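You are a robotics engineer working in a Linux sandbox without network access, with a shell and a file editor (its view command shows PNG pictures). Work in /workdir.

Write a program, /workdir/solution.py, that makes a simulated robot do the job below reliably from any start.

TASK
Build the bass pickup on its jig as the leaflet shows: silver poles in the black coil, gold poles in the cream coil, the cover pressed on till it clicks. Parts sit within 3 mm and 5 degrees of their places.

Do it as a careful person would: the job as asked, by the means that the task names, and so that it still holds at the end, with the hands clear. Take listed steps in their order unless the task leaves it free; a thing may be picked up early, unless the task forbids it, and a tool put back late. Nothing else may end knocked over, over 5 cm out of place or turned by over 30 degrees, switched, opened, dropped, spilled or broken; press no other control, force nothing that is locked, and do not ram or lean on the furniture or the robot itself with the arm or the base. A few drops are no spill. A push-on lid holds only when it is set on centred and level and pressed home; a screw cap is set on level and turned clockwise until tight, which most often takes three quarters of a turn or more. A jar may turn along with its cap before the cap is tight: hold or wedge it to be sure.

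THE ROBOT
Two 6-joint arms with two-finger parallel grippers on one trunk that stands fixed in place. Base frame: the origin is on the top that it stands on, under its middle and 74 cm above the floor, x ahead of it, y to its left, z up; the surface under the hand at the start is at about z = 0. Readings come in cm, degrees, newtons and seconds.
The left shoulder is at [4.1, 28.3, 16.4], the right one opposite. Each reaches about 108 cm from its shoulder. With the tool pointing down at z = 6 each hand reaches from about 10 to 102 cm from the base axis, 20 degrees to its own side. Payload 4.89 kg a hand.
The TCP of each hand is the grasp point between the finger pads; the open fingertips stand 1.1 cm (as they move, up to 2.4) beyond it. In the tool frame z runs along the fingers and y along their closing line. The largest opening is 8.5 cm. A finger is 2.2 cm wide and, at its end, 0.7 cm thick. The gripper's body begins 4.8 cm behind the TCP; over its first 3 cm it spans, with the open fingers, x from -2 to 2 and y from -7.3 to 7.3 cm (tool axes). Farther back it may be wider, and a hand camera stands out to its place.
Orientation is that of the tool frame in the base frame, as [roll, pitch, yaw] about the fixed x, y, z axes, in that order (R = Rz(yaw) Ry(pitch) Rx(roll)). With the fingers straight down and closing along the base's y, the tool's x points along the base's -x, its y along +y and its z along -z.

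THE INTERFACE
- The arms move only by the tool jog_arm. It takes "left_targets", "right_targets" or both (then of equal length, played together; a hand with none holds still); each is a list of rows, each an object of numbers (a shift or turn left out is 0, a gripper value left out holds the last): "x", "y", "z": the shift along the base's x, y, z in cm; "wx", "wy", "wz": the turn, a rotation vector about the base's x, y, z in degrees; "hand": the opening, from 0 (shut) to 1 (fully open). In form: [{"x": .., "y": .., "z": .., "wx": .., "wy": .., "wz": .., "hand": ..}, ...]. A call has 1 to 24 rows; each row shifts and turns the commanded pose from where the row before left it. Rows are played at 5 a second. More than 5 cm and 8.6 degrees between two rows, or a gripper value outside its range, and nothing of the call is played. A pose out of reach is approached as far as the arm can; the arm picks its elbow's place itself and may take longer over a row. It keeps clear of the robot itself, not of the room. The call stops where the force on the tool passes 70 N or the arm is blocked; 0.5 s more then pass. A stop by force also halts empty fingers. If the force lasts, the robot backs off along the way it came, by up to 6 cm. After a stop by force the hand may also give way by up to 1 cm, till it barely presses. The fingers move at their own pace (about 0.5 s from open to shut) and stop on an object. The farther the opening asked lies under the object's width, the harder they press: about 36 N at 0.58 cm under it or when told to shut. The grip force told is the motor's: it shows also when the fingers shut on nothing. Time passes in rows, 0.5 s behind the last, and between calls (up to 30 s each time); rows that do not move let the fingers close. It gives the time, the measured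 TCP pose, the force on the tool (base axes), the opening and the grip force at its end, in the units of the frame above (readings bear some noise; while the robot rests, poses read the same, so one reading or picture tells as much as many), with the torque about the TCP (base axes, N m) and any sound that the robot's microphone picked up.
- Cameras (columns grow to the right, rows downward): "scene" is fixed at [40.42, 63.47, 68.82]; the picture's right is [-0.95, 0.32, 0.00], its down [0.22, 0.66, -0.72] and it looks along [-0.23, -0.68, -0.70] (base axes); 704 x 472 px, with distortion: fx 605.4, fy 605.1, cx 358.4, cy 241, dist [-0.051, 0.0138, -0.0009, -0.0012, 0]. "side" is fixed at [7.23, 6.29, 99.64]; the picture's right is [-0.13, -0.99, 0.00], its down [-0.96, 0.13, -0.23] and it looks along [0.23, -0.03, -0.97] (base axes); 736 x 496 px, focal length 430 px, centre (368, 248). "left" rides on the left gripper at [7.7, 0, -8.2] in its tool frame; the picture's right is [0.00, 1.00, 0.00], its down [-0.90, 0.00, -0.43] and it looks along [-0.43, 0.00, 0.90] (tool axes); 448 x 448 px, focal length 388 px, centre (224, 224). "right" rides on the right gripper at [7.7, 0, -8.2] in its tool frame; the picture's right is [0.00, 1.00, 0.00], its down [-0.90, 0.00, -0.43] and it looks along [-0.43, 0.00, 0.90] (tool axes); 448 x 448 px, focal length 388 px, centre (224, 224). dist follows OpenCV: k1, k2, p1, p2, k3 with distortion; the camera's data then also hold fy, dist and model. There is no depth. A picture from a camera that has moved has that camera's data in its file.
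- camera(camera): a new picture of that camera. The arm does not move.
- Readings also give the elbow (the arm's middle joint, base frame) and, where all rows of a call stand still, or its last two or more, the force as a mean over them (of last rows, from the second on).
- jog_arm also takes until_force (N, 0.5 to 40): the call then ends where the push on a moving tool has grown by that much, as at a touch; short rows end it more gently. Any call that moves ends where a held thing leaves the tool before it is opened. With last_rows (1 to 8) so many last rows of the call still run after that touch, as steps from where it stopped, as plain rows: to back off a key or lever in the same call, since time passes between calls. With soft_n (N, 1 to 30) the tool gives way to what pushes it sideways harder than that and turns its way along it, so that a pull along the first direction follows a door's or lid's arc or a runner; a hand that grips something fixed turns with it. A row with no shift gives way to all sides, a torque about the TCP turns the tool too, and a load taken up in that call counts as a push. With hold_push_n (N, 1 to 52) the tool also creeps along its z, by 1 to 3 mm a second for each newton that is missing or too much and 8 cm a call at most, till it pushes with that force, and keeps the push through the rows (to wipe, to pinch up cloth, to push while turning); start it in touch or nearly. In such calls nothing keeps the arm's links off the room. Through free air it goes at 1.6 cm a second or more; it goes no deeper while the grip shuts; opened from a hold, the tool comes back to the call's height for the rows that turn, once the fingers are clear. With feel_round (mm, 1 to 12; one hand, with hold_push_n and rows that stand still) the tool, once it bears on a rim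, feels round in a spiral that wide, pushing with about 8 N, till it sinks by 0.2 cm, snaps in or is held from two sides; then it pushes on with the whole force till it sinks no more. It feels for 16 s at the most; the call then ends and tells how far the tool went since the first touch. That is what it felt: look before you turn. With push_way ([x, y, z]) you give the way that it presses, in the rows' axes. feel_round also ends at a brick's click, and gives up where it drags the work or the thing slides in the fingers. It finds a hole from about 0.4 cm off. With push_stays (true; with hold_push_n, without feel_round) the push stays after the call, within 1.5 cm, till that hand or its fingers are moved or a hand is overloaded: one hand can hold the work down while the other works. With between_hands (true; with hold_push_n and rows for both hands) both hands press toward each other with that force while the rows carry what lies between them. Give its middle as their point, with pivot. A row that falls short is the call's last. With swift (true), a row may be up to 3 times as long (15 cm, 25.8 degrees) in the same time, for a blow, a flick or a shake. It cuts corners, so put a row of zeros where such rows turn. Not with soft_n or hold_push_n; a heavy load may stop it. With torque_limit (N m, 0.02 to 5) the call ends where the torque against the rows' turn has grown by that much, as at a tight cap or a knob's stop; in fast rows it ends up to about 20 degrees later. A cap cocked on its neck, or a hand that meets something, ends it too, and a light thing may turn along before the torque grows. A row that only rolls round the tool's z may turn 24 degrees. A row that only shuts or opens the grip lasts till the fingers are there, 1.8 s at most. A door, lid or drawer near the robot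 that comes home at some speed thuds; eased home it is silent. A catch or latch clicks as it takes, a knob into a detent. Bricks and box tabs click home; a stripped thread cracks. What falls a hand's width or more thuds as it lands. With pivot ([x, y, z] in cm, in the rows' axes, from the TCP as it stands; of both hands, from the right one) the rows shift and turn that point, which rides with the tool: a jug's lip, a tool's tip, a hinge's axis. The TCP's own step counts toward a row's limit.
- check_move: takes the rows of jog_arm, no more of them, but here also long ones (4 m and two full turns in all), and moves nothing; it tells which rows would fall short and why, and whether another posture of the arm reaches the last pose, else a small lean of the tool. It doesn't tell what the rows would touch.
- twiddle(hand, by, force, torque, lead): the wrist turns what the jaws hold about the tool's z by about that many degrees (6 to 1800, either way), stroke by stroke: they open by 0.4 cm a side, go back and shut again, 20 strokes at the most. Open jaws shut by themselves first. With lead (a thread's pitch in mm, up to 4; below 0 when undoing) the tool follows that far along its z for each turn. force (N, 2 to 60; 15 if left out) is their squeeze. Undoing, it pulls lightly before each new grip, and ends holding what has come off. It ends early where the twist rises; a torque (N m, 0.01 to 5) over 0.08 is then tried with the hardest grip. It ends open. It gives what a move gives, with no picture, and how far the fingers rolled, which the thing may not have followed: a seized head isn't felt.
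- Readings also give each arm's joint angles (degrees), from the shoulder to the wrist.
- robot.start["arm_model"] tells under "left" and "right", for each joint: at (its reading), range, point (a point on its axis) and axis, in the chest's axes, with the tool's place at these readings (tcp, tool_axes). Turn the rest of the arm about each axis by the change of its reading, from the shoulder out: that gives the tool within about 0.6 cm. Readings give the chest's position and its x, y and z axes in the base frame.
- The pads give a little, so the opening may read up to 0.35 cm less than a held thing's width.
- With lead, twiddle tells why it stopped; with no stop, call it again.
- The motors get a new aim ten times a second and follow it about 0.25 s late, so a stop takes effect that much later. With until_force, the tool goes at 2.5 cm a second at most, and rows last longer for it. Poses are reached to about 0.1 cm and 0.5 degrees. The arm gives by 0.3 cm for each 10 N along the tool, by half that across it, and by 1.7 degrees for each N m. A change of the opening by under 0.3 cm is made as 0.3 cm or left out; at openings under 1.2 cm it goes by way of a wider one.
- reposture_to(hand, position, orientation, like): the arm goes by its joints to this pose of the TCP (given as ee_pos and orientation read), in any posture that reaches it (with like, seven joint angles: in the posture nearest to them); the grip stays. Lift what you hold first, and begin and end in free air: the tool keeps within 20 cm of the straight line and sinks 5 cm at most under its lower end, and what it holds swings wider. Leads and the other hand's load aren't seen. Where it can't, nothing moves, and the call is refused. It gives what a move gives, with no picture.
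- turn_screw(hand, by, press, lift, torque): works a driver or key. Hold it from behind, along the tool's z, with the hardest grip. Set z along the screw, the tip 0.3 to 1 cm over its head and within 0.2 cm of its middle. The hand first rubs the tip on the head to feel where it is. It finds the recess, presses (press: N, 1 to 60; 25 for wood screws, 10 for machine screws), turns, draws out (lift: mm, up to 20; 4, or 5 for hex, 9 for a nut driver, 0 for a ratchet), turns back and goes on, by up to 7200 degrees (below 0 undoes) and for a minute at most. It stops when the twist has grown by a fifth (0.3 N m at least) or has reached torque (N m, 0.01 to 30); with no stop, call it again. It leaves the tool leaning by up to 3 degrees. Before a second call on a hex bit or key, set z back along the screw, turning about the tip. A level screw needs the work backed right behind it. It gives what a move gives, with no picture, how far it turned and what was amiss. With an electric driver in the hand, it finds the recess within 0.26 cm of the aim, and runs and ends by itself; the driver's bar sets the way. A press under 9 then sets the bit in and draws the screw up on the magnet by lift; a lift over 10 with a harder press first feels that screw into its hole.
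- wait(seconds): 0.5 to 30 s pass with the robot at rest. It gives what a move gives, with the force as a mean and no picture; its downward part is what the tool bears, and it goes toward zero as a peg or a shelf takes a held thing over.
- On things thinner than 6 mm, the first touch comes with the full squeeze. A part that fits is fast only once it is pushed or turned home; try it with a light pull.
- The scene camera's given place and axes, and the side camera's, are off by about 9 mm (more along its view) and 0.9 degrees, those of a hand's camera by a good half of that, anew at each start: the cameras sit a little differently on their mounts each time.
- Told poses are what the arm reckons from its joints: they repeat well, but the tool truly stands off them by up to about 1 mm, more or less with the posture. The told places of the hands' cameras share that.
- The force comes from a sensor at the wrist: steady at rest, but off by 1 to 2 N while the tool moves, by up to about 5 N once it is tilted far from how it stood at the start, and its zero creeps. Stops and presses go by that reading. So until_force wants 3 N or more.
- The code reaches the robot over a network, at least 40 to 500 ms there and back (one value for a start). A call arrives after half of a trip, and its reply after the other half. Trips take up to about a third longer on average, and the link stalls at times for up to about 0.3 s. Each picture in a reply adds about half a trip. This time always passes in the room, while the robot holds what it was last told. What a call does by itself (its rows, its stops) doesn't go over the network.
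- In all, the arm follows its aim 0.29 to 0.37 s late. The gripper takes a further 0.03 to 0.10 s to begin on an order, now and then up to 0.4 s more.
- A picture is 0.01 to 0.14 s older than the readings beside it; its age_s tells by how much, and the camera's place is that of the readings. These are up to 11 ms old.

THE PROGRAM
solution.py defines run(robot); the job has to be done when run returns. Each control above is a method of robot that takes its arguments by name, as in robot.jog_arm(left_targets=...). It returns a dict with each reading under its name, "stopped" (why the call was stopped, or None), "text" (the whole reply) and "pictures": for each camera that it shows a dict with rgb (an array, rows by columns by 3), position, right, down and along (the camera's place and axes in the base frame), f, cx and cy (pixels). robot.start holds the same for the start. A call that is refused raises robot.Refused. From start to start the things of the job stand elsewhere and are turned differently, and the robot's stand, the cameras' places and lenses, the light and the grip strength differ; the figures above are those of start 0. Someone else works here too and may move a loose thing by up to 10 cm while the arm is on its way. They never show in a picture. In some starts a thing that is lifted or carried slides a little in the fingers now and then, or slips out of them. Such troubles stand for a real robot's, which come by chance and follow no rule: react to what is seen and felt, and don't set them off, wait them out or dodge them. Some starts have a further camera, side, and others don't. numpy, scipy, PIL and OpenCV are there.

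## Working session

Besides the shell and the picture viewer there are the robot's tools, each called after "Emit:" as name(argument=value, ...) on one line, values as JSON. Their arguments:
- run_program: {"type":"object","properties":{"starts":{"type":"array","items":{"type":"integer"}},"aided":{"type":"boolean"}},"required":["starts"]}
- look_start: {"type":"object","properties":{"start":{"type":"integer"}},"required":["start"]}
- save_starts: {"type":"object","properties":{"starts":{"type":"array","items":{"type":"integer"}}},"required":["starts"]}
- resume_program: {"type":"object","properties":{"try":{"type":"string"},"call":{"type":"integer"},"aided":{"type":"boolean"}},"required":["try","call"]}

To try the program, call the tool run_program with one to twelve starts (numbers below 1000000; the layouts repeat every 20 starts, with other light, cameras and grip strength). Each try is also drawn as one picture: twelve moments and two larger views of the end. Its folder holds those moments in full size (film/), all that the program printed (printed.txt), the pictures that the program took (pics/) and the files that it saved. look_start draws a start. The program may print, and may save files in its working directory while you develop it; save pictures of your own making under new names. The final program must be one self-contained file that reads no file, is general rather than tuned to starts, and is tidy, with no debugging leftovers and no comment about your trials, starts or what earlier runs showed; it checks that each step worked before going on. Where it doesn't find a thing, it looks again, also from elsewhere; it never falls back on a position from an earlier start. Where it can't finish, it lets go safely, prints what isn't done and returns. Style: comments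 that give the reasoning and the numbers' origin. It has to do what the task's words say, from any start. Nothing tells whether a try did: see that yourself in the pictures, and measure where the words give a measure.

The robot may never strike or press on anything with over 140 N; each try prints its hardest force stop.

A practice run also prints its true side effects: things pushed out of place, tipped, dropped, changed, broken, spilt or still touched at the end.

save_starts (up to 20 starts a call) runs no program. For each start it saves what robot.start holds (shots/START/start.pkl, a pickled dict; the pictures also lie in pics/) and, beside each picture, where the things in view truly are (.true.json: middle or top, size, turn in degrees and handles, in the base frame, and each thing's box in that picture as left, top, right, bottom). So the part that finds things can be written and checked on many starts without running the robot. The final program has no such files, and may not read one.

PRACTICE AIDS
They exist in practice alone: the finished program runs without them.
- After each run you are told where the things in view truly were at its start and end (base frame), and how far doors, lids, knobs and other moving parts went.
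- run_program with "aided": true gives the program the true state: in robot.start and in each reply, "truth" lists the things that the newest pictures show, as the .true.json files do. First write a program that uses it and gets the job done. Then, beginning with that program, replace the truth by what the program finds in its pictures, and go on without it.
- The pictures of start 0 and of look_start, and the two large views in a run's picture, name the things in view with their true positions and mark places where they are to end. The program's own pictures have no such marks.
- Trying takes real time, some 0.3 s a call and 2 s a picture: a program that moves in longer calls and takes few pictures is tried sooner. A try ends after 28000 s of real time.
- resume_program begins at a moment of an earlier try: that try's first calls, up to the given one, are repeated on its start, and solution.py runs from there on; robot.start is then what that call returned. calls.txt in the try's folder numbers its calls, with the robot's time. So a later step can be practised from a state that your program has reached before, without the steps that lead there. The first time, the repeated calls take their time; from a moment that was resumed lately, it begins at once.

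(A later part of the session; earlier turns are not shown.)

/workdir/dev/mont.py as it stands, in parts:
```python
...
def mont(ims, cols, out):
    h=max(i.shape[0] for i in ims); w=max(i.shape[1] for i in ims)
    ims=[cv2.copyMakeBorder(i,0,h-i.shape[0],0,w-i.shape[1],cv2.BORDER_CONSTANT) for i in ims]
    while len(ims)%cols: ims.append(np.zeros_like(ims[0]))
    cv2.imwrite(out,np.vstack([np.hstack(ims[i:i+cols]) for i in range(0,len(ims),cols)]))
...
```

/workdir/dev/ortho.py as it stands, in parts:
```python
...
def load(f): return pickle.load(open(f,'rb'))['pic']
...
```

```bash
cd /workdir; cat src/c_vision.py src/d_search.py
```

```text
# ---------------------------------------------------------------- pictures and model fitting

class Lens:
    """What is learnt about one hand camera: how it truly sits on its mount, and its colour cast."""

    def __init__(self):
        self.mount = np.eye(4)
        self.balance = np.ones(3)


class View:
    """One hand camera picture, with the tool's pose and the fingers' opening at that moment."""

    def __init__(self, picture, lens, tool, gap):
        axes = np.c_[picture["right"], picture["down"], picture["along"]]
        self.told = np.eye(4)
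        self.told[:3, :3] = Rotation.from_matrix(axes).as_matrix()
        self.told[:3, 3] = picture["position"]
        self.lens, self.tool, self.gap = lens, tool, gap
        self.focal = picture["f"]
        self.centre = np.array([picture["cx"], picture["cy"]]) - 0.5  # pixel middles are whole numbers
        self.image = cv2.GaussianBlur(np.asarray(picture["rgb"], np.float32), (0, 0), 0.7)
        self.size = np.array(self.image.shape[1::-1])
        # Most of a picture is plain, so its median step over 1 px is the grain; an edge must top it.
        grain = np.median(np.linalg.norm(np.diff(self.image, axis=1), axis=2))
        self.faint = max(2.5, 2.0 * grain)

    @property
    def camera(self):
        return self.told @ self.lens.mount

    @property
    def fingers(self):
        return self.tool, finger_boxes(self.gap)

    def project(self, points):
        local = carry(inv(self.camera), points)
        return local[..., :2] / np.maximum(local[..., 2:], 1.0) * self.focal + self.centre

    def inside(self, pixels, margin=3):
        return ((pixels > margin) & (pixels < self.size - 1 - margin)).all(-1)

    def sample(self, pixels, image=None):
        pixels = pixels.astype(np.float32)
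        return cv2.remap(self.image if image is None else image, pixels[..., 0], pixels[..., 1],
                         cv2.INTER_CUBIC, borderMode=cv2.BORDER_REPLICATE)

    def shows(self, points, solids=()):
        return self.inside(self.project(points)) & ~hidden(points, self.camera[:3, 3], [self.fingers, *solids])

    def clear_of_fingers(self):
        mask = np.ones(self.image.shape[:2], np.float32)
        for solid in finger_boxes(self.gap):
            pixels = self.project(carry(self.tool, corners_of(solid)))
            cv2.fillConvexPoly(mask, cv2.convexHull(pixels.round().astype(np.int32)), 0)
        return cv2.erode(mask, np.ones((9, 9)))


def find_edges(view, shape, T, solids, reach):
    """Looks for the picture's edge within `reach` pixels across each visible edge of the model.

    Returns the model points, their normals in the picture, how far off the edge lies along the
    normal, and whether there was one.
    """
    camera = view.camera
    eye = carry(inv(T), camera[:3, 3])
    edges = shape.edges_from(eye)
    sight = eye - edges[:, :3]
    sight /= np.linalg.norm(sight, axis=1, keepdims=True)
    facing = np.maximum((sight * edges[:, 6:9]).sum(1), (sight * edges[:, 9:]).sum(1)) > 0.15
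    edges = edges[facing]
    edges = edges[view.shows(carry(T, edges[:, :3]), [(T, shape.boxes), *solids])]
    if not len(edges):
        return edges[:, :3], np.zeros((0, 2)), np.zeros(0), np.zeros(0, bool)
    pixels = view.project(carry(T, edges[:, :3]))
    along = view.project(carry(T, edges[:, :3] + 0.01 * edges[:, 3:6])) - pixels
    along /= np.linalg.norm(along, axis=1, keepdims=True) + 1e-12
    normal = along[:, ::-1] * [-1, 1]

    offsets = np.arange(-reach - 1, reach + 1.25, 0.5)
    across = pixels[:, None] + offsets[:, None] * normal[:, None]
    profile = sum(view.sample(across + k * along[:, None]) for k in (-1, 0, 1)) / 3
    strength = np.linalg.norm(profile[:, 2:] - profile[:, :-2], axis=2)
    before, middle, after = strength[:, :-2], strength[:, 1:-1], strength[:, 2:]
    offsets = offsets[2:-2]
    # Capped, so that a strong foreign edge doesn't outvote a clear one in the right place.
    worth = np.where((middle >= before) & (middle > after) & (middle > view.faint),
                     np.minimum(middle / (4 * view.faint), 1), 0)
    rows = np.arange(len(edges))

    expected, spread = np.zeros(len(edges)), 0.6 * reach
    if reach > 3:
        # Far from home, all points first vote for one common shift in the picture.
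        votes = ndimage.gaussian_filter1d(worth, 1.5 + reach / 8, axis=1)
        steps = np.arange(-reach, reach + 0.5, 1.0)
        shifts = grid(steps, steps, 0)[:, :2]
        shifts = shifts[np.linalg.norm(shifts, axis=1) <= reach]
        columns = np.round((shifts @ normal.T + reach) * 2).astype(int)
        expected, spread = normal @ shifts[votes[rows, columns].sum(1).argmax()], 1.5 + reach / 4
    worth = worth * np.exp(-0.5 * ((offsets - expected[:, None]) / spread) ** 2)
    best = worth.argmax(1)
    a, b, c = before[rows, best], middle[rows, best], after[rows, best]
    off = offsets[best] + 0.25 * (a - c) / np.minimum(a - 2 * b + c, -1e-6)
    return edges[:, :3], normal, off, worth[rows, best] > 0.02


# Leeway of a fit about its first guess (cm along, then radians about the thing's x, y, z).
FLAT = np.array([2.0, 2.0, 0.002, 1e-4, 1e-4, 0.2])    # lying flat at a known height
LEVEL = np.array([2.0, 2.0, 1.0, 1e-4, 1e-4, 0.2])     # level, at any height
FREE = np.array([2.0, 2.0, 2.0, 0.5, 0.5, 0.3])
MOUNT_LEEWAY = np.array([1.0, 1.0, 1.0, 0.02, 0.02, 0.02])  # twice the stated 5 mm and 0.5 degrees


def fit(shape, guess, views, leeway, solids=(), reach=10, lens=None):
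    """Moves the model until its edges lie on the pictures'; with `lens`, finds its mount as well.

    Returns the pose and the share of the visible edges that are then found within a pixel.
    """
    T = guess
    stiffness = 1 / np.r_[leeway, MOUNT_LEEWAY if lens else []] ** 2
    for span in [r for r in (24, 16, 10, 6, 4) if r <= reach] + [3, 2, 2]:
        slopes, misses = [], []
        for view in views:
            points, normal, off, found = find_edges(view, shape, T, solids, span)
            points, normal = points[found], normal[found]
            relative = inv(view.camera) @ T
            local = carry(relative, points)
            # How far the edge moves along its normal (px) for each cm that the point moves.
            slope = np.c_[normal, -(normal * local[:, :2]).sum(1) / local[:, 2]] * view.focal / local[:, 2:]
            own = slope @ relative[:3, :3]
            slopes.append(np.c_[own, np.cross(points, own), -slope, -np.cross(local, slope)])
            misses.append(off[found])
        slopes, misses = np.vstack(slopes)[:, :len(stiffness)], np.concatenate(misses)
        if len(misses) < 8:
            return guess, 0.0
        strayed = np.r_[step_of(inv(guess) @ T), step_of(lens.mount) if lens else []]
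        step = np.zeros(len(stiffness))
        for scale in (2 * span, span, span / 2, span / 4, span / 4, span / 4):
            # Cauchy weights shed wrong edges. Neighbours share their error, hence the low 0.3.
            weight = 0.3 / (1 + ((misses - slopes @ step) / scale) ** 2)
            step = np.linalg.solve(slopes.T @ (slopes * weight[:, None]) + np.diag(stiffness),
                                   slopes.T @ (weight * misses) - stiffness * strayed)
        T = T @ nudge(step[:6])
        if lens:
            lens.mount = lens.mount @ nudge(step[6:])
    return T, agreement(shape, T, views, solids)


def agreement(shape, T, views, solids=()):
    hits = []
    for view in views:
        _, _, off, found = find_edges(view, shape, T, solids, 2)
        hits.append(found & (abs(off) < 1.0))
    hits = np.concatenate(hits)
    # A few stray points at a picture's border prove nothing.
    return hits.sum() / max(len(hits), 0.3 * len(shape.edges))


def colour_at(points, views, solids=()):
    """The median colour of those of the points that the views show, with the cast taken out."""
    colours = [view.sample(view.project(points)[None])[0][view.shows(points, solids)] * view.lens.balance
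               for view in views]
    colours = np.vstack(colours)
    return np.median(colours, axis=0) if len(colours) else np.full(3, np.nan)


# ---------------------------------------------------------------- searching the bench

CELL = 0.1  # cm per pixel of a map; about what a survey picture resolves


def bench_map(views, height, area, tint=None):
    """The views, redrawn as seen from straight above on the plane at this height.

    Returns the edges (a complex number per cell: clearness, and twice the direction) and the
    `tint` of the colours. Where views overlap, the steepest counts most.
    """
    x0, x1, y0, y1 = area
    xs, ys = np.meshgrid(np.arange(x0, x1, CELL), np.arange(y0, y1, CELL), indexing="ij")
    cells = np.dstack([xs, ys, np.full(xs.shape, height)])
    edges, tints, total = np.zeros(xs.shape, complex), np.zeros(xs.shape), np.full(xs.shape, 1e-9)
    for view in views:
        pixels = view.project(cells)
        sight = view.camera[:3, 3] - cells
        distance = np.linalg.norm(sight, axis=2)
        weight = view.inside(pixels) * (view.sample(pixels, view.clear_of_fingers()) > 0.9)
        weight = weight * (sight[..., 2] / distance) ** 6 * (30 / distance) ** 2
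        image = view.sample(pixels)
        slope = cv2.Sobel(image, cv2.CV_32F, 0, 1) / 8 + 1j * cv2.Sobel(image, cv2.CV_32F, 1, 0) / 8
        doubled = (slope ** 2).sum(2)
        edges += weight * doubled / (abs(doubled) + (1.5 * view.faint) ** 2)
        if tint:
            tints += weight * tint(image * view.lens.balance)
        total += weight
    return edges / total, tints / total


def proposals(shape, views, area, count, height=0.0, tint=None):
    """The best places for the shape's top in the area, as (score, pose), best first.

    Its rim is matched against the map's edges at every turn; with `tint`, its face should also
    have more of that tint than the ground round it.
    """
    level = height + shape.top
    edges, tints = bench_map(views, level, area, tint)
    rim = shape.edges[(abs(shape.edges[:, 2] - shape.top) < 0.1) & (shape.edges[:, 8] > 0.9)]
    length = np.linalg.norm(rim[:, :2], axis=1).max()
    size = [fft.next_fast_len(n + int((length + 1) / CELL)) for n in edges.shape]
    blur = 0.6 + length / 8  # covers the 2 degrees by which the nearest turn can be off
    spectrum = fft.fft2(ndimage.gaussian_filter(edges, blur).astype(np.complex64), size)
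    tint_spectrum = fft.fft2(ndimage.gaussian_filter(tints, 2.0).astype(np.float32), size)
    outer = rim[np.linalg.norm(rim[:, 9:11], axis=1) > 0.5] if tint and shape is not PLATE else rim

    def match(spectrum, points, values):
        kernel = np.zeros(size, np.complex64)
        np.add.at(kernel, tuple(np.round(points[:, :2] / CELL).astype(int).T), values)
        return fft.ifft2(spectrum * fft.fft2(kernel).conj()).real[:edges.shape[0], :edges.shape[1]]

    best, best_yaw = np.full(edges.shape, -np.inf), np.zeros(edges.shape)
    for yaw in [0] if shape is POLE else range(0, 180, 4):
        turn = pose(yaw=yaw)
        along = carry(turn, rim[:, 3:6])
        score = blur * match(spectrum, carry(turn, rim[:, :3]), -(along[:, 0] + 1j * along[:, 1]) ** 2 / len(rim))
        best_yaw[score > best] = yaw
        best = np.maximum(best, score)
    peaks = np.argwhere(best == ndimage.maximum_filter(best, int(1.0 / CELL)))
    peaks = sorted(map(tuple, peaks), key=lambda at: -best[at])[:count]
    return [(best[i, j], pose(area[0] + i * CELL, area[2] + j * CELL, height, best_yaw[i, j])) for i, j in peaks]
```

```bash
cd /workdir; cat src/e_hand.py dev/exp5.py; cat dev/mont.py; cat dev/summ.py; nproc; free -g
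```

```text
# ---------------------------------------------------------------- the arms

FULL_GAP = 8.5
FINGERS_DOWN = np.diag([-1.0, 1.0, -1.0, 1.0])  # at yaw 0 the camera is on the robot's side
CAMERA_AT, CAMERA_ALONG = np.array([7.7, 0.0, -8.1]), np.array([-0.43, 0.0, 0.90])


def tool_pose(position, yaw, lean=0.0):
    """Fingers down; a positive lean swings them away from the camera, which then looks flatter."""
    return pose(*position, yaw, -lean) @ FINGERS_DOWN


def viewpoint(target, distance, yaw, lean):
    """The tool's pose from which the camera looks at the target. A lean of -25 looks straight down."""
    turn = tool_pose([0, 0, 0], yaw, lean)
    return tool_pose(np.asarray(target) - carry(turn, CAMERA_AT + distance * CAMERA_ALONG), yaw, lean)


class Hand:
    """One arm with its gripper and camera."""

    def __init__(self, robot, side):
        self.robot, self.side = robot, side
        self.outward = 1 if side == "left" else -1
        self.lens = Lens()
        self.read(robot.start)
        self.aim = self.tool  # the commanded pose, which rows start from

    def read(self, reply):
        self.reply = reply
        roll, pitch, yaw = reply[self.side + "_orientation"]
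        self.tool = pose(*reply[self.side + "_ee_pos"], yaw, pitch, roll)
        self.gap = reply[self.side + "_finger_gap"]
        self.force = np.array(reply[self.side + "_force"])

    def yaw(self, tool):
        """The tool's yaw, counted so that the wrist stays within its range.

        The last joint spans +-175 degrees about the arm's heading, and both arms head inward.
        """
        heading = np.degrees(np.arctan2(tool[1, 3] - 42 * self.outward, tool[0, 3] - 6))
        return heading + wrap(yaw_of(tool @ FINGERS_DOWN) - heading)

    def rows(self, path, step=4.0, turn=8.0):
        """Rows from the commanded pose through the path's poses; yaw and lean change evenly."""
        rows, last = [], self.aim
        for goal in path:
            start, yaws = last, np.array([self.yaw(last), self.yaw(goal)])
            leans = [step_of(pose(yaw=-yaw) @ T @ FINGERS_DOWN)[3:] for T, yaw in zip((start, goal), yaws)]
            swing = abs(yaws[1] - yaws[0]) + np.degrees(np.linalg.norm(leans[1] - leans[0]))
            n = int(max(np.linalg.norm(goal[:3, 3] - start[:3, 3]) / step, swing / turn)) + 1
            for k in range(1, n + 1):
                mix = np.array([1 - k / n, k / n])
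                T = pose(*mix @ [start[:3, 3], goal[:3, 3]], mix @ yaws)
                T = T @ nudge(np.r_[0, 0, 0, mix @ leans]) @ FINGERS_DOWN
                change = np.r_[T[:3, 3] - last[:3, 3], np.degrees(step_of(T @ inv(last))[3:])]
                rows.append((dict(zip(("x", "y", "z", "wx", "wy", "wz"), change.tolist())), T))
                last = T
        return rows

    def jog(self, rows, **options):
        """Plays (row, pose) pairs. Returns why the arm stopped early, or None."""
        for first in range(0, len(rows), 24):
            batch = rows[first:first + 24]
            self.read(self.robot.jog_arm(**{self.side + "_targets": [row for row, _ in batch]}, **options))
            self.aim = batch[-1][1]
            if self.reply["stopped"] or np.linalg.norm(self.aim[:3, 3] - self.tool[:3, 3]) > 1.5:
                self.aim = self.tool
                return self.reply["stopped"] or "fell short"
        return None

    def move(self, *path, step=4.0, **options):
        return self.jog(self.rows(path, step), **options)

    def can_follow(self, path):
        rows = [row for row, _ in self.rows(path, step=30.0, turn=60.0)]
        return "every row is in reach" in self.robot.check_move(**{self.side + "_targets": rows})["text"]

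    def set_gap(self, gap):
        return self.jog([({"hand": float(np.clip(gap / FULL_GAP, 0, 1))}, self.aim)])

    def look(self):
        # A still row first: a picture is up to 0.14 s older than the pose that comes with it.
        self.jog([({}, self.aim)])
        return View(self.robot.camera(camera=self.side)["pictures"][self.side], self.lens, self.tool, self.gap)


import pickle
def run(robot):
    hands = [Hand(robot, 'left'), Hand(robot, 'right')]
    log = []
    def shot(h, tag):
        h.jog([({}, h.aim)])
        r = robot.camera(camera=h.side)
        log.append(dict(tag=tag, side=h.side, pic=r['pictures'][h.side], tool=h.tool, gap=h.gap, truth=r.get('truth')))
        return View(log[-1]['pic'], h.lens, h.tool, h.gap)
    def go(h, *path):
        s = h.move(*path)
        if s: print(h.side, 'stop', s, path[-1][:3, 3].round(1), h.tool[:3, 3].round(1))
    for h in hands:
        go(h, raised(h.tool, 3), tool_pose([34, 38 * h.outward, 27], 0))
    for h in hands:
        o = h.outward
        for x, y in [(38, 27), (20, 27), (20, 9), (38, 9)]:
            go(h, viewpoint([x, y * o, 0], 32, 0, -22)); shot(h, 'survey')
        go(h, viewpoint([25, 3, 0], 30, 0, -22)); v = shot(h, 'first')
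        cands = [fit(JIG, T, [v], LEVEL) for s, T in proposals(JIG, [v], (10, 40, -12, 18), 3)]
        jig, q = max(cands, key=lambda c: c[1])
        print(jig[:3, 3], yaw_of(jig), q)
        t = carry(jig, [0, 0, 2])
        for yaw, lean in [(90, 15), (0, -15), (-90, 15), (-90, -25), (-175, 0)]:
            go(h, viewpoint(t, 19.5, yaw * o, lean)); shot(h, 'calib')
        go(h, tool_pose([22, 10 * o, 20], -175 * o, 0))
        go(h, viewpoint([6, 15 * o, 0], 32, -170 * o, -5)); shot(h, 'survey')
        go(h, tool_pose([24, 15 * o, 24], -170 * o, 0), tool_pose([34, 38 * o, 27], 0))
    pickle.dump(log, open('log.pkl', 'wb'))
import sys, pickle, cv2, numpy as np
def mont(ims, cols, out):
    h=max(i.shape[0] for i in ims); w=max(i.shape[1] for i in ims)
    ims=[cv2.copyMakeBorder(i,0,h-i.shape[0],0,w-i.shape[1],cv2.BORDER_CONSTANT) for i in ims]
    while len(ims)%cols: ims.append(np.zeros_like(ims[0]))
    cv2.imwrite(out,np.vstack([np.hstack(ims[i:i+cols]) for i in range(0,len(ims),cols)]))
if __name__=='__main__':
    out,cols,sc,rot=sys.argv[1],int(sys.argv[2]),float(sys.argv[3]),int(sys.argv[4])
    ims=[]
    for f in sys.argv[5:]:
        im=pickle.load(open(f,'rb'))['pic']['rgb'][:,:,::-1] if f.endswith('pkl') else cv2.imread(f)
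        if rot: im=im[::-1,::-1]
        im=cv2.resize(np.ascontiguousarray(im),None,fx=sc,fy=sc,interpolation=cv2.INTER_CUBIC)
        cv2.putText(im,f.split('/')[-1][:-4],(4,14),0,0.5,(255,0,255),1)
        ims.append(im)
    mont(ims,cols,out)
import pickle, json, glob
for s in range(20):
    d=pickle.load(open(f'shots/{s}/start.pkl','rb'))
    t=json.load(open(f'shots/{s}/pics/000_scene.true.json'))
    print('---',s,list(d['pictures']),d['left_ee_pos'],d['right_ee_pos'],d['chest position'], 'scene',d['pictures']['scene']['position'], 'side', d['pictures'].get('side',{}).get('position'))
    print('  ',' | '.join(f"{x['name'][:10]} {x['centre']} {x['yaw']:.0f}"+(f" T{x['tilt']}" if x['tilt'] else '') for x in t['things']))
2
               total        used        free      shared  buff/cache   available
Mem:               3           0           3           0           0           3
Swap:              0           0           0
```

```bash
cd /workdir; python3 dev/summ.py | cut -c1-900; python3 - <<'E'
import pickle
L=pickle.load(open('runs/006_start0/log.pkl','rb'))
print(L[0]['truth'])
print([ (l['tag'],l['side']) for l in L])
E
```

```text
--- 0 ['scene', 'right', 'left', 'side'] [51.54, 22.15, 33.28] [54.49, -13.45, 34.39] [0.0, -0.0, 16.42] scene [40.42 63.47 68.82] side [ 7.23  6.29 99.64]
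   base plate [33.7, 19.0, 1.8] 66 T12 | bar magnet [36.1, 21.3, 1.3] -70 | black coil [8.7, 14.9, 0.7] 49 | silver pol [16.4, 2.9, 1.1] -62 | silver pol [19.6, 7.0, 1.1] -111 | silver pol [15.5, -21.6, 1.1] -122 | silver pol [37.3, -2.2, 1.1] 87 | cream coil [37.0, -15.4, 0.7] -36 | gold pole  [40.8, -24.0, 1.1] -154 | gold pole  [34.6, 7.8, 1.1] -22 | gold pole  [43.1, 9.5, 1.1] 159 | gold pole  [31.6, -7.2, 1.1] -95 | bass cover [7.5, -21.3, 1.1] 154 | leaflet [56.2, 2.3, 13.3] -93 | magnet res [36.0, 21.2, 0.5] -70 | knurled nu [30.3, 41.5, 1.8] -90
--- 1 ['scene', 'right', 'left', 'side'] [53.15, 17.88, 32.3] [59.83, -27.85, 25.97] [-0.02, -0.0, 16.41] scene [-0.66 73.45 62.91] side [ 29.24  -5.58 106.83]
   base plate [20.4, 25.6, 0.8] -88 | bar magnet [19.6, 15.2, 1.3] -126 | black coil [44.7, 22.0, 0.7] -110 | silver pol [19.7, 9.1, 1.1] -145 | silver pol [29.9, 10.6, 1.1] 167 | silver pol [21.7, -5.9, 1.1] 32 | silver pol [37.1, -1.0, 1.1] -46 | cream coil [43.9, -9.7, 0.7] -146 | gold pole  [36.1, -8.4, 1.1] 45 | gold pole  [20.7, -25.2, 1.1] -122 | gold pole  [42.1, -3.1, 1.1] -5 | gold pole  [39.3, 9.3, 1.1] -104 | bass cover [13.2, -7.2, 1.1] -33 | leaflet [61.1, 0.5, 13.3] -90 | switch tip [39.3, 36.5, 1.6] -90 | knurled nu [35.3, 36.5, 1.8] -90
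--- 2 ['scene', 'right', 'left', 'side'] [49.72, 25.97, 33.4] [50.53, -24.29, 25.32] [-0.01, -0.01, 16.4] scene [ 15.68 -68.5   71.21] side [-10.88 -30.83 132.97]
   base plate [9.9, 14.6, 0.8] 35 | bar magnet [27.1, 21.0, 1.3] -93 | black coil [31.5, -1.6, 0.7] 88 | silver pol [36.1, -9.5, 1.1] 130 | silver pol [35.2, -12.5, 1.1] -156 | silver pol [32.5, -17.3, 1.1] 120 | silver pol [32.3, -21.4, 1.1] 67 | cream coil [12.1, 6.6, 0.7] 110 | gold pole  [31.5, 8.9, 1.1] -49 | gold pole  [44.5, 10.6, 1.1] -79 | gold pole  [30.6, -12.9, 1.1] -9 | gold pole  [15.1, -3.1, 1.1] -9 | bass cover [38.1, 9.5, 1.1] 84 | leaflet [58.1, 5.5, 13.3] -90 | pole rack [23.3, -14.5, 0.7] -90 | knurled nu [30.3, 41.5, 1.8] -90
--- 3 ['scene', 'right', 'left', 'side'] [55.23, 9.99, 27.08] [52.25, -30.02, 28.24] [-0.01, 0.0, 16.39] scene [35.92 76.12 31.93] side [11.89 16.57 98.73]
   base plate [38.1, 15.3, 2.0] -12 T12 | bar magnet [35.9, 11.8, 1.3] -89 | black coil [40.2, -1.1, 0.7] -106 | silver pol [14.4, 6.1, 1.1] -41 | silver pol [44.3, -29.2, 1.1] 67 | silver pol [20.1, -9.7, 1.1] -137 | silver pol [37.1, -23.6, 1.1] 137 | cream coil [38.3, -12.8, 0.7] 84 | gold pole  [43.9, -9.7, 1.1] -34 | gold pole  [15.5, -5.9, 1.1] 89 | gold pole  [23.8, -9.8, 1.1] 45 | gold pole  [7.2, -9.8, 1.1] 131 | bass cover [13.4, -19.8, 1.1] 103 | leaflet [61.1, -4.8, 13.3] -91 | magnet res [35.9, 11.8, 0.5] -89 | pole rack [28.3, -19.5, 0.7] -90
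--- 4 ['scene', 'right', 'left', 'side'] [53.1, 18.15, 32.32] [47.57, -29.72, 34.5] [0.02, 0.01, 16.39] scene [ 13.24 -72.68  74.59] side [29.14 87.01 97.17]
   base plate [21.6, 12.4, 2.2] -95 T2 | bar magnet [24.3, 18.7, 1.3] -55 | black coil [36.7, 13.9, 0.7] -96 | silver pol [14.0, -3.1, 1.1] -94 | silver pol [34.7, -31.6, 1.1] 91 | silver pol [38.4, -21.8, 1.1] 95 | silver pol [11.4, -12.2, 1.1] 146 | cream coil [17.3, 6.5, 0.7] -145 | gold pole  [35.8, -25.5, 1.1] 65 | gold pole  [16.8, 0.8, 1.1] -158 | gold pole  [16.0, -33.3, 1.1] 61 | gold pole  [15.2, -10.8, 1.1] 16 | bass cover [40.9, -12.9, 1.1] -98 | leaflet [60.7, -1.7, 13.3] -87 | switch tip [39.3, 36.5, 1.6] -90 | knurled nu [35.3, 36.5, 1.8] -90
--- 5 ['scene', 'right', 'left', 'side'] [59.67, 10.55, 27.46] [57.24, -29.71, 27.24] [0.0, 0.0, 16.43] scene [ 30.23  11.01 100.72] side [ 7.2  73.86 47.72]
   base plate [35.2, 20.0, 0.8] -92 | bar magnet [28.6, 19.7, 1.3] -119 | black coil [8.3, 20.3, 0.7] 2 | silver pol [29.7, -23.5, 1.1] 126 | silver pol [30.2, -3.0, 1.1] -150 | silver pol [12.0, 1.1, 1.1] -118 | silver pol [41.5, 1.8, 1.1] 140 | cream coil [36.2, 3.0, 0.7] -68 | gold pole  [36.4, 11.5, 1.1] 99 | gold pole  [38.9, -5.3, 1.1] -12 | gold pole  [32.8, -5.9, 1.1] 156 | gold pole  [8.0, -5.1, 1.1] 147 | bass cover [38.3, -23.2, 1.1] 127 | leaflet [56.2, -2.9, 13.3] -91 | magnet res [28.6, 19.7, 0.5] -119
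--- 6 ['scene', 'right', 'left', 'side'] [59.03, 27.64, 30.36] [54.47, -13.68, 31.16] [0.0, 0.0, 16.4] scene [31.68 80.59 61.65] side [-10.28  16.36 102.45]
   base plate [37.2, 20.9, 2.0] -56 T4 | bar magnet [41.9, 21.4, 1.3] -69 | black coil [20.5, 18.9, 0.7] 21 | silver pol [15.7, 7.5, 1.1] 111 | silver pol [23.8, -25.0, 1.1] 34 | silver pol [12.2, -1.2, 1.1] -65 | silver pol [42.1, -0.9, 1.1] -178 | cream coil [34.2, 7.5, 0.7] -57 | gold pole  [15.3, -12.9, 1.1] 5 | gold pole  [9.5, -7.3, 1.1] -67 | gold pole  [30.5, -23.1, 1.1] 98 | gold pole  [31.6, -19.2, 1.1] 82 | bass cover [38.5, -10.5, 1.1] -100 | leaflet [57.8, 10.6, 13.3] -91 | magnet res [41.9, 21.4, 0.5] -69 | plate rest [34.4, 18.6, 0.7] -69
--- 7 ['scene', 'right', 'left', 'side'] [58.79, 32.42, 35.3] [53.67, -16.48, 26.06] [-0.0, -0.0, 16.41] scene [ 42.22 -81.91  53.51] side [ -9.02   6.51 107.1 ]
   base plate [10.2, 7.2, 0.8] -91 | bar magnet [24.6, 26.7, 1.3] -74 | black coil [35.7, 23.3, 0.7] 87 | silver pol [18.2, -26.2, 1.1] 30 | silver pol [8.8, -8.2, 1.1] 12 | silver pol [3.6, -16.5, 1.1] -166 | silver pol [24.6, 18.2, 1.1] -35 | cream coil [32.5, 7.0, 0.7] -114 | gold pole  [28.9, 17.2, 1.1] -158 | gold pole  [33.3, 14.5, 1.1] -33 | gold pole  [8.2, 15.9, 1.1] 150 | gold pole  [23.5, -23.1, 1.1] -13 | bass cover [31.3, -10.3, 1.1] 70 | leaflet [52.5, 11.0, 13.3] -89 | pole rack [18.3, -9.5, 0.7] -90
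--- 8 ['scene', 'right', 'left', 'side'] [54.22, 14.42, 33.94] [67.71, -34.58, 28.79] [0.0, 0.01, 16.39] scene [  7.57  -4.75 111.  ] side [27.2  65.63 83.79]
   base plate [43.4, 24.1, 0.8] -96 | bar magnet [39.8, 15.6, 1.3] -126 | black coil [13.3, 0.8, 0.7] 127 | silver pol [38.8, 2.6, 1.1] 23 | silver pol [35.8, 6.9, 1.1] 176 | silver pol [14.8, -9.8, 1.1] -148 | cream coil [37.1, -6.8, 0.7] -67 | gold pole  [38.9, -14.1, 1.1] -157 | gold pole  [47.7, -5.1, 1.1] 60 | gold pole  [20.4, -4.3, 1.1] -111 | gold pole  [21.2, 5.9, 1.1] 71 | bass cover [25.8, -33.4, 1.1] 168 | leaflet [61.7, -4.7, 13.3] -89 | magnet res [39.8, 15.6, 0.5] -126 | plate rest [33.3, 20.2, 0.7] -126 | switch tip [39.3, 36.5, 1.6] -90
--- 9 ['scene', 'right', 'left', 'side'] [54.96, 11.33, 27.55] [64.82, -46.68, 29.32] [0.0, 0.0, 16.39] scene [26.29 73.9  66.38] side [  5.53   7.21 110.12]
   base plate [35.6, 21.6, 1.5] -91 T17 | bar magnet [31.9, 13.9, 1.3] -94 | black coil [40.3, 8.9, 0.7] 70 | silver pol [37.5, -20.7, 1.1] -137 | silver pol [25.1, 4.9, 1.1] 0 | silver pol [31.9, -33.8, 1.1] 64 | silver pol [35.1, -28.4, 1.1] 159 | cream coil [44.0, -10.7, 0.7] 156 | gold pole  [16.0, -28.0, 1.1] 110 | gold pole  [19.6, -9.5, 1.1] -139 | gold pole  [44.8, -24.5, 1.1] 89 | gold pole  [21.8, 4.2, 1.1] -117 | bass cover [13.1, -5.1, 1.1] 69 | leaflet [62.8, -1.4, 13.3] -88 | magnet res [31.9, 13.9, 0.5] -94 | plate rest [26.8, 14.5, 0.7] -90
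--- 10 ['scene', 'right', 'left', 'side'] [54.19, 14.47, 32.1] [66.33, -41.13, 28.14] [-0.01, -0.01, 16.39] scene [ 38.66 -61.05  97.17] side [ 2.48 86.12 52.73]
   base plate [16.0, 30.1, 1.9] 142 T11 | bar magnet [33.5, 25.3, 1.3] -109 | black coil [22.0, 5.2, 0.7] -56 | silver pol [19.2, -1.5, 1.1] -66 | silver pol [28.8, 21.6, 1.1] -54 | silver pol [39.7, 4.9, 1.1] 63 | silver pol [17.0, -10.9, 1.1] -136 | cream coil [43.7, 16.9, 0.7] -135 | gold pole  [13.4, 8.4, 1.1] 74 | gold pole  [23.7, -18.9, 1.1] -1 | gold pole  [13.2, 0.5, 1.1] -105 | gold pole  [42.3, 8.0, 1.1] -169 | bass cover [43.3, -24.7, 1.1] 95 | leaflet [61.0, 9.1, 13.3] -85 | magnet res [33.5, 25.3, 0.5] -109 | leaflet [62.7, -75.0, 13.3] -90
--- 11 ['scene', 'right', 'left', 'side'] [54.62, 12.95, 30.95] [56.1, -36.11, 33.21] [0.01, 0.01, 16.39] scene [ 26.55 -12.93 109.44] side [14.41 83.62 45.2 ]
   base plate [28.9, 21.4, 0.8] -44 | bar magnet [32.1, 13.5, 1.3] -90 | black coil [43.1, 25.4, 0.7] -56 | silver pol [18.8, -17.1, 1.1] 87 | silver pol [38.6, -1.5, 1.1] -64 | silver pol [41.3, -5.3, 1.1] -12 | silver pol [42.9, -2.4, 1.1] 17 | cream coil [42.0, -13.1, 0.7] 171 | gold pole  [10.0, 8.4, 1.1] -168 | gold pole  [42.9, -19.5, 1.1] -2 | gold pole  [27.9, -31.0, 1.1] 84 | gold pole  [22.2, -21.4, 1.1] 82 | bass cover [15.7, -7.7, 1.1] 159 | leaflet [61.4, -9.3, 13.3] -95 | magnet res [32.1, 13.5, 0.5] -90 | switch tip [39.3, 36.5, 1.6] -90
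--- 12 ['scene', 'right', 'left', 'side'] [50.36, 43.13, 25.31] [55.74, -6.51, 31.1] [0.02, 0.01, 16.4] scene [ 37.04 -53.85  69.35] side [  7.2   30.67 101.42]
   base plate [34.4, 29.1, 1.9] -122 T14 | bar magnet [31.7, 27.0, 1.3] -94 | black coil [22.6, 31.6, 0.7] 12 | silver pol [17.8, 23.7, 1.1] 12 | silver pol [6.8, 7.6, 1.1] -18 | silver pol [13.1, -2.7, 1.1] 173 | silver pol [17.0, 1.3, 1.1] 100 | cream coil [34.0, 0.7, 0.7] 70 | gold pole  [38.4, 18.4, 1.1] -55 | gold pole  [33.9, -10.4, 1.1] -145 | gold pole  [37.0, -13.8, 1.1] 87 | gold pole  [17.1, -1.6, 1.1] 46 | bass cover [0.5, -11.2, 1.1] 3 | control kn [42.8, 55.3, 1.0] -90 | switch tip [34.3, 46.5, 1.6] -90 | leaflet [54.7, 13.9, 13.3] -98
--- 13 ['scene', 'right', 'left', 'side'] [61.83, 23.73, 29.62] [56.64, -33.31, 32.87] [0.0, -0.01, 16.37] scene [ 19.34 -52.85  90.34] side [  6.87 -84.47  38.71]
   base plate [42.4, 8.3, 2.1] -115 | bar magnet [33.3, 17.1, 1.3] -76 | black coil [38.5, 28.9, 0.7] 85 | silver pol [33.5, -8.1, 1.1] 167 | silver pol [42.0, -15.0, 1.1] -86 | silver pol [48.2, -16.1, 1.1] 89 | silver pol [39.9, -2.4, 1.1] 132 | cream coil [40.9, 5.2, 0.7] -99 | gold pole  [19.9, 1.3, 1.1] 138 | gold pole  [20.4, -9.8, 1.1] -27 | gold pole  [22.7, 15.6, 1.1] 57 | gold pole  [43.3, -5.7, 1.1] -48 | bass cover [36.3, -16.2, 1.1] -87 | leaflet [61.5, -5.8, 13.3] -93 | switch tip [39.3, 41.5, 1.6] -90 | magnet res [33.3, 17.1, 0.5] -76
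--- 14 ['scene', 'right', 'left', 'side'] [52.56, 19.6, 31.92] [56.92, -33.37, 25.6] [0.0, -0.0, 16.4] scene [40.03 65.82 67.79] side [  7.67  21.53 100.38]
   base plate [33.8, 11.8, 2.2] -48 T16 | bar magnet [34.8, 14.5, 1.3] -90 | black coil [36.2, 21.7, 0.7] -9 | silver pol [16.9, -1.0, 1.1] -48 | silver pol [10.3, -8.3, 1.1] -149 | silver pol [16.4, -5.0, 1.1] -59 | silver pol [22.6, -8.2, 1.1] 72 | cream coil [38.4, 5.7, 0.7] 176 | gold pole  [40.3, 1.3, 1.1] -22 | gold pole  [23.5, -0.3, 1.1] -108 | gold pole  [21.3, 7.8, 1.1] -56 | gold pole  [38.8, -13.9, 1.1] -143 | bass cover [42.2, -6.8, 1.1] -28 | leaflet [61.0, -5.0, 13.3] -90 | magnet res [34.8, 14.5, 0.5] -90 | switch tip [39.3, 36.5, 1.6] -90
--- 15 ['scene', 'right', 'left', 'side'] [60.33, 32.49, 35.35] [52.04, -20.99, 31.48] [0.0, -0.01, 16.4] scene [33.27 82.15 63.44] side [  1.77 -12.16 102.29]
   base plate [40.5, 8.5, 1.9] -50 T12 | bar magnet [34.5, 29.2, 1.3] -66 | black coil [44.5, 28.5, 0.7] 76 | silver pol [22.3, 5.6, 1.1] -177 | silver pol [9.6, -2.2, 1.1] 61 | silver pol [34.8, -22.6, 1.1] -170 | silver pol [20.6, -0.5, 1.1] -39 | cream coil [42.7, 8.6, 0.7] -100 | gold pole  [41.7, -1.0, 1.1] 117 | gold pole  [24.0, 13.3, 1.1] 14 | gold pole  [7.3, -7.0, 1.1] 116 | gold pole  [47.5, -9.0, 1.1] -60 | bass cover [40.4, -17.6, 1.1] 91 | leaflet [62.0, 8.4, 13.3] -92 | pole rack [28.3, -9.5, 0.7] -90 | control kn [47.8, 55.3, 1.0] -90
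--- 16 ['scene', 'right', 'left', 'side'] [59.48, 40.02, 25.96] [46.77, -7.95, 34.43] [-0.02, 0.0, 16.39] scene [ 11.38 -44.05  92.66] side [-20.38 -10.92 135.78]
   base plate [37.3, 4.9, 1.8] 125 T22 | bar magnet [31.9, 29.4, 1.3] -98 | black coil [41.5, 26.3, 0.7] -96 | silver pol [36.8, 18.6, 1.1] -33 | silver pol [16.3, -10.3, 1.1] 19 | silver pol [20.7, 3.0, 1.1] -180 | silver pol [13.2, 1.2, 1.1] 49 | cream coil [42.2, -1.8, 0.7] -179 | gold pole  [42.3, -8.7, 1.1] 137 | gold pole  [32.2, 20.4, 1.1] -26 | gold pole  [15.7, 14.7, 1.1] -71 | gold pole  [21.0, -0.9, 1.1] 170 | bass cover [39.7, -17.1, 1.1] -70 | leaflet [59.5, 2.0, 13.3] -89 | control kn [47.8, 55.3, 1.0] -90 | switch tip [39.3, 46.5, 1.6] -90
--- 17 ['scene', 'right', 'left', 'side'] [52.07, 28.81, 30.71] [60.34, -24.82, 33.45] [0.02, -0.01, 16.4] scene [32.45 75.85 76.29] side [ -3.54 -73.43  48.26]
   base plate [37.6, 30.8, 1.7] 40 T10 | bar magnet [34.0, 28.6, 1.3] -83 | black coil [26.8, 34.2, 0.7] -168 | silver pol [46.2, -5.7, 1.1] 48 | silver pol [9.2, -3.1, 1.1] -8 | silver pol [40.3, 12.7, 1.1] -20 | silver pol [39.5, 3.7, 1.1] 27 | cream coil [43.9, 26.6, 0.7] -81 | gold pole  [33.2, 19.0, 1.1] -143 | gold pole  [21.3, -20.4, 1.1] 117 | gold pole  [18.8, 6.9, 1.1] -97 | gold pole  [38.9, -19.7, 1.1] 152 | bass cover [39.6, -11.6, 1.1] -96 | magnet res [34.2, 28.7, 0.5] -83 | leaflet [61.5, 3.1, 13.3] -89 | switch tip [39.3, 46.5, 1.6] -90
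--- 18 ['scene', 'right', 'left', 'side'] [52.99, 18.46, 28.12] [46.97, -30.67, 28.13] [-0.01, 0.0, 16.39] scene [-25.69  41.43  79.23] side [-13.34 -11.39 135.16]
   base plate [32.7, 24.0, 0.8] 12 | bar magnet [23.5, 15.9, 1.3] -98 | black coil [2.0, 16.8, 0.7] 53 | silver pol [7.9, -1.1, 1.1] 59 | silver pol [27.8, -0.1, 1.1] -7 | silver pol [29.7, -20.6, 1.1] 156 | silver pol [35.9, -22.7, 1.1] -140 | cream coil [36.0, 5.6, 0.7] 59 | gold pole  [-4.6, -12.2, 1.1] -104 | gold pole  [9.7, -10.5, 1.1] -155 | gold pole  [26.9, 8.0, 1.1] -88 | bass cover [29.0, -9.9, 1.1] 82 | leaflet [52.1, 1.7, 13.3] -87 | magnet res [23.5, 15.9, 0.5] -98 | switch tip [29.3, 41.5, 1.6] -90 | pole rack [18.3, -14.5, 0.7] -90
--- 19 ['scene', 'right', 'left', 'side'] [51.33, 22.62, 35.35] [53.34, -17.53, 27.11] [0.01, -0.01, 16.39] scene [ 4.52 72.59 67.84] side [  9.51 -68.58  67.78]
   base plate [38.2, 27.1, 1.6] -113 T11 | bar magnet [33.8, 25.4, 1.3] -86 | black coil [21.8, 9.0, 0.7] -74 | silver pol [38.6, -4.0, 1.1] 93 | silver pol [38.0, 3.9, 1.1] 130 | silver pol [13.9, -11.8, 1.1] 174 | silver pol [16.6, 6.5, 1.1] 133 | cream coil [44.1, 19.3, 0.7] -150 | gold pole  [48.9, -8.5, 1.1] -102 | gold pole  [13.7, 0.4, 1.1] -125 | gold pole  [35.4, -16.5, 1.1] 136 | gold pole  [37.6, -9.2, 1.1] 170 | bass cover [37.4, -25.5, 1.1] 9 | leaflet [62.1, 13.6, 13.3] -92 | pole rack [28.3, -9.5, 0.7] -90 | magnet res [33.9, 25.4, 0.5] -86
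[{'name': 'base plate', 'centre': [33.7, 19.0, 1.8], 'size': [12.6, 5.5, 1.5], 'yaw': 66.0, 'tilt': 12, 'foot_top_z': [-0.2, 3.9]}, {'name': 'bar magnet', 'centre': [36.1, 21.3, 1.3], 'size': [6.4, 1.2, 0.6], 'yaw': -70.0, 'tilt': 0, 'foot_top_z': [1.0, 1.6]}, {'name': 'black coil', 'centre': [8.7, 14.9, 0.7], 'size': [9.2, 2.3, 1.3], 'yaw': 49.0, 'tilt': 0, 'foot_top_z': [0.0, 1.3]}, {'name': 'silver pole piece', 'centre': [16.4, 2.9, 1.1], 'size': [1.0, 1.0, 2.2], 'yaw': -62.0, 'tilt': 0, 'foot_top_z': [0.0, 2.2]}, {'name': 'silver pole piece', 'centre': [19.6, 7.0, 1.1], 'size': [1.0, 1.0, 2.2], 'yaw': -111.0, 'tilt': 0, 'foot_top_z': [0.0, 2.2]}, {'name': 'silver pole piece', 'centre': [15.5, -21.6, 1.1], 'size': [1.0, 1.0, 2.2], 'yaw': -122.0, 'tilt': 0, 'foot_top_z': [0.0, 2.2]}, {'name': 'silver pole piece', 'centre': [37.3, -2.2, 1.1], 'size': [1.0, 1.0, 2.2], 'yaw': 87.0, 'tilt': 0, 'foot_top_z': [0.0, 2.2]}, {'name': 'cream coil', 'centre': [37.0, -15.4, 0.7], 'size': [9.2, 2.3, 1.3], 'yaw': -36.0, 'tilt': 0, 'foot_top_z': [0.0, 1.3]}, {'name': 'gold pole piece', 'centre': [40.8, -24.0, 1.1], 'size': [1.0, 1.0, 2.2], 'yaw': -154.0, 'tilt': 0, 'foot_top_z': [0.0, 2.2]}, {'name': 'gold pole piece', 'centre': [34.6, 7.8, 1.1], 'size': [1.0, 1.0, 2.2], 'yaw': -22.0, 'tilt': 0, 'foot_top_z': [0.0, 2.2]}, {'name': 'gold pole piece', 'centre': [43.1, 9.5, 1.1], 'size': [1.0, 1.0, 2.2], 'yaw': 159.0, 'tilt': 0, 'foot_top_z': [0.0, 2.2]}, {'name': 'gold pole piece', 'centre': [31.6, -7.2, 1.1], 'size': [1.0, 1.0, 2.2], 'yaw': -95.0, 'tilt': 0, 'foot_top_z': [0.0, 2.2]}, {'name': 'bass cover', 'centre': [7.5, -21.3, 1.1], 'size': [9.9, 5.4, 2.2], 'yaw': 154.0, 'tilt': 0, 'foot_top_z': [0.0, 2.2]}, {'name': 'magnet rest', 'centre': [36.0, 21.2, 0.5], 'size': [5.0, 2.6, 1.0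], 'yaw': -70.0, 'tilt': 0, 'foot_top_z': [0.0, 1.0]}, {'name': 'switch tip', 'centre': [34.3, 41.5, 1.6], 'size': [1.1, 1.1, 1.6], 'yaw': -90.0, 'tilt': 0, 'foot_top_z': [0.8, 2.4]}, {'name': 'knurled nut', 'centre': [30.3, 41.5, 1.8], 'size': [1.4, 1.4, 0.6], 'yaw': -90.0, 'tilt': 0, 'foot_top_z': [1.5, 2.1]}]
[('survey', 'left'), ('survey', 'left'), ('survey', 'left'), ('survey', 'left'), ('first', 'left'), ('calib', 'left'), ('calib', 'left'), ('calib', 'left'), ('calib', 'left'), ('calib', 'left'), ('survey', 'left'), ('survey', 'right'), ('survey', 'right'), ('survey', 'right'), ('survey', 'right'), ('first', 'right'), ('calib', 'right'), ('calib', 'right'), ('calib', 'right'), ('calib', 'right'), ('calib', 'right'), ('survey', 'right')]
```

```bash
cd /workdir; python3 - <<'E'
import pickle,sys,cv2,numpy as np
sys.path.insert(0,'dev')
from mont import mont
L=pickle.load(open('runs/006_start0/log.pkl','rb'))
mont([np.ascontiguousarray(l['pic']['rgb'][::-1,::-1,::-1]) for l in L if l['tag'] in('survey','first')],4,'view/a.png')
E
```

```text
(no output)
```

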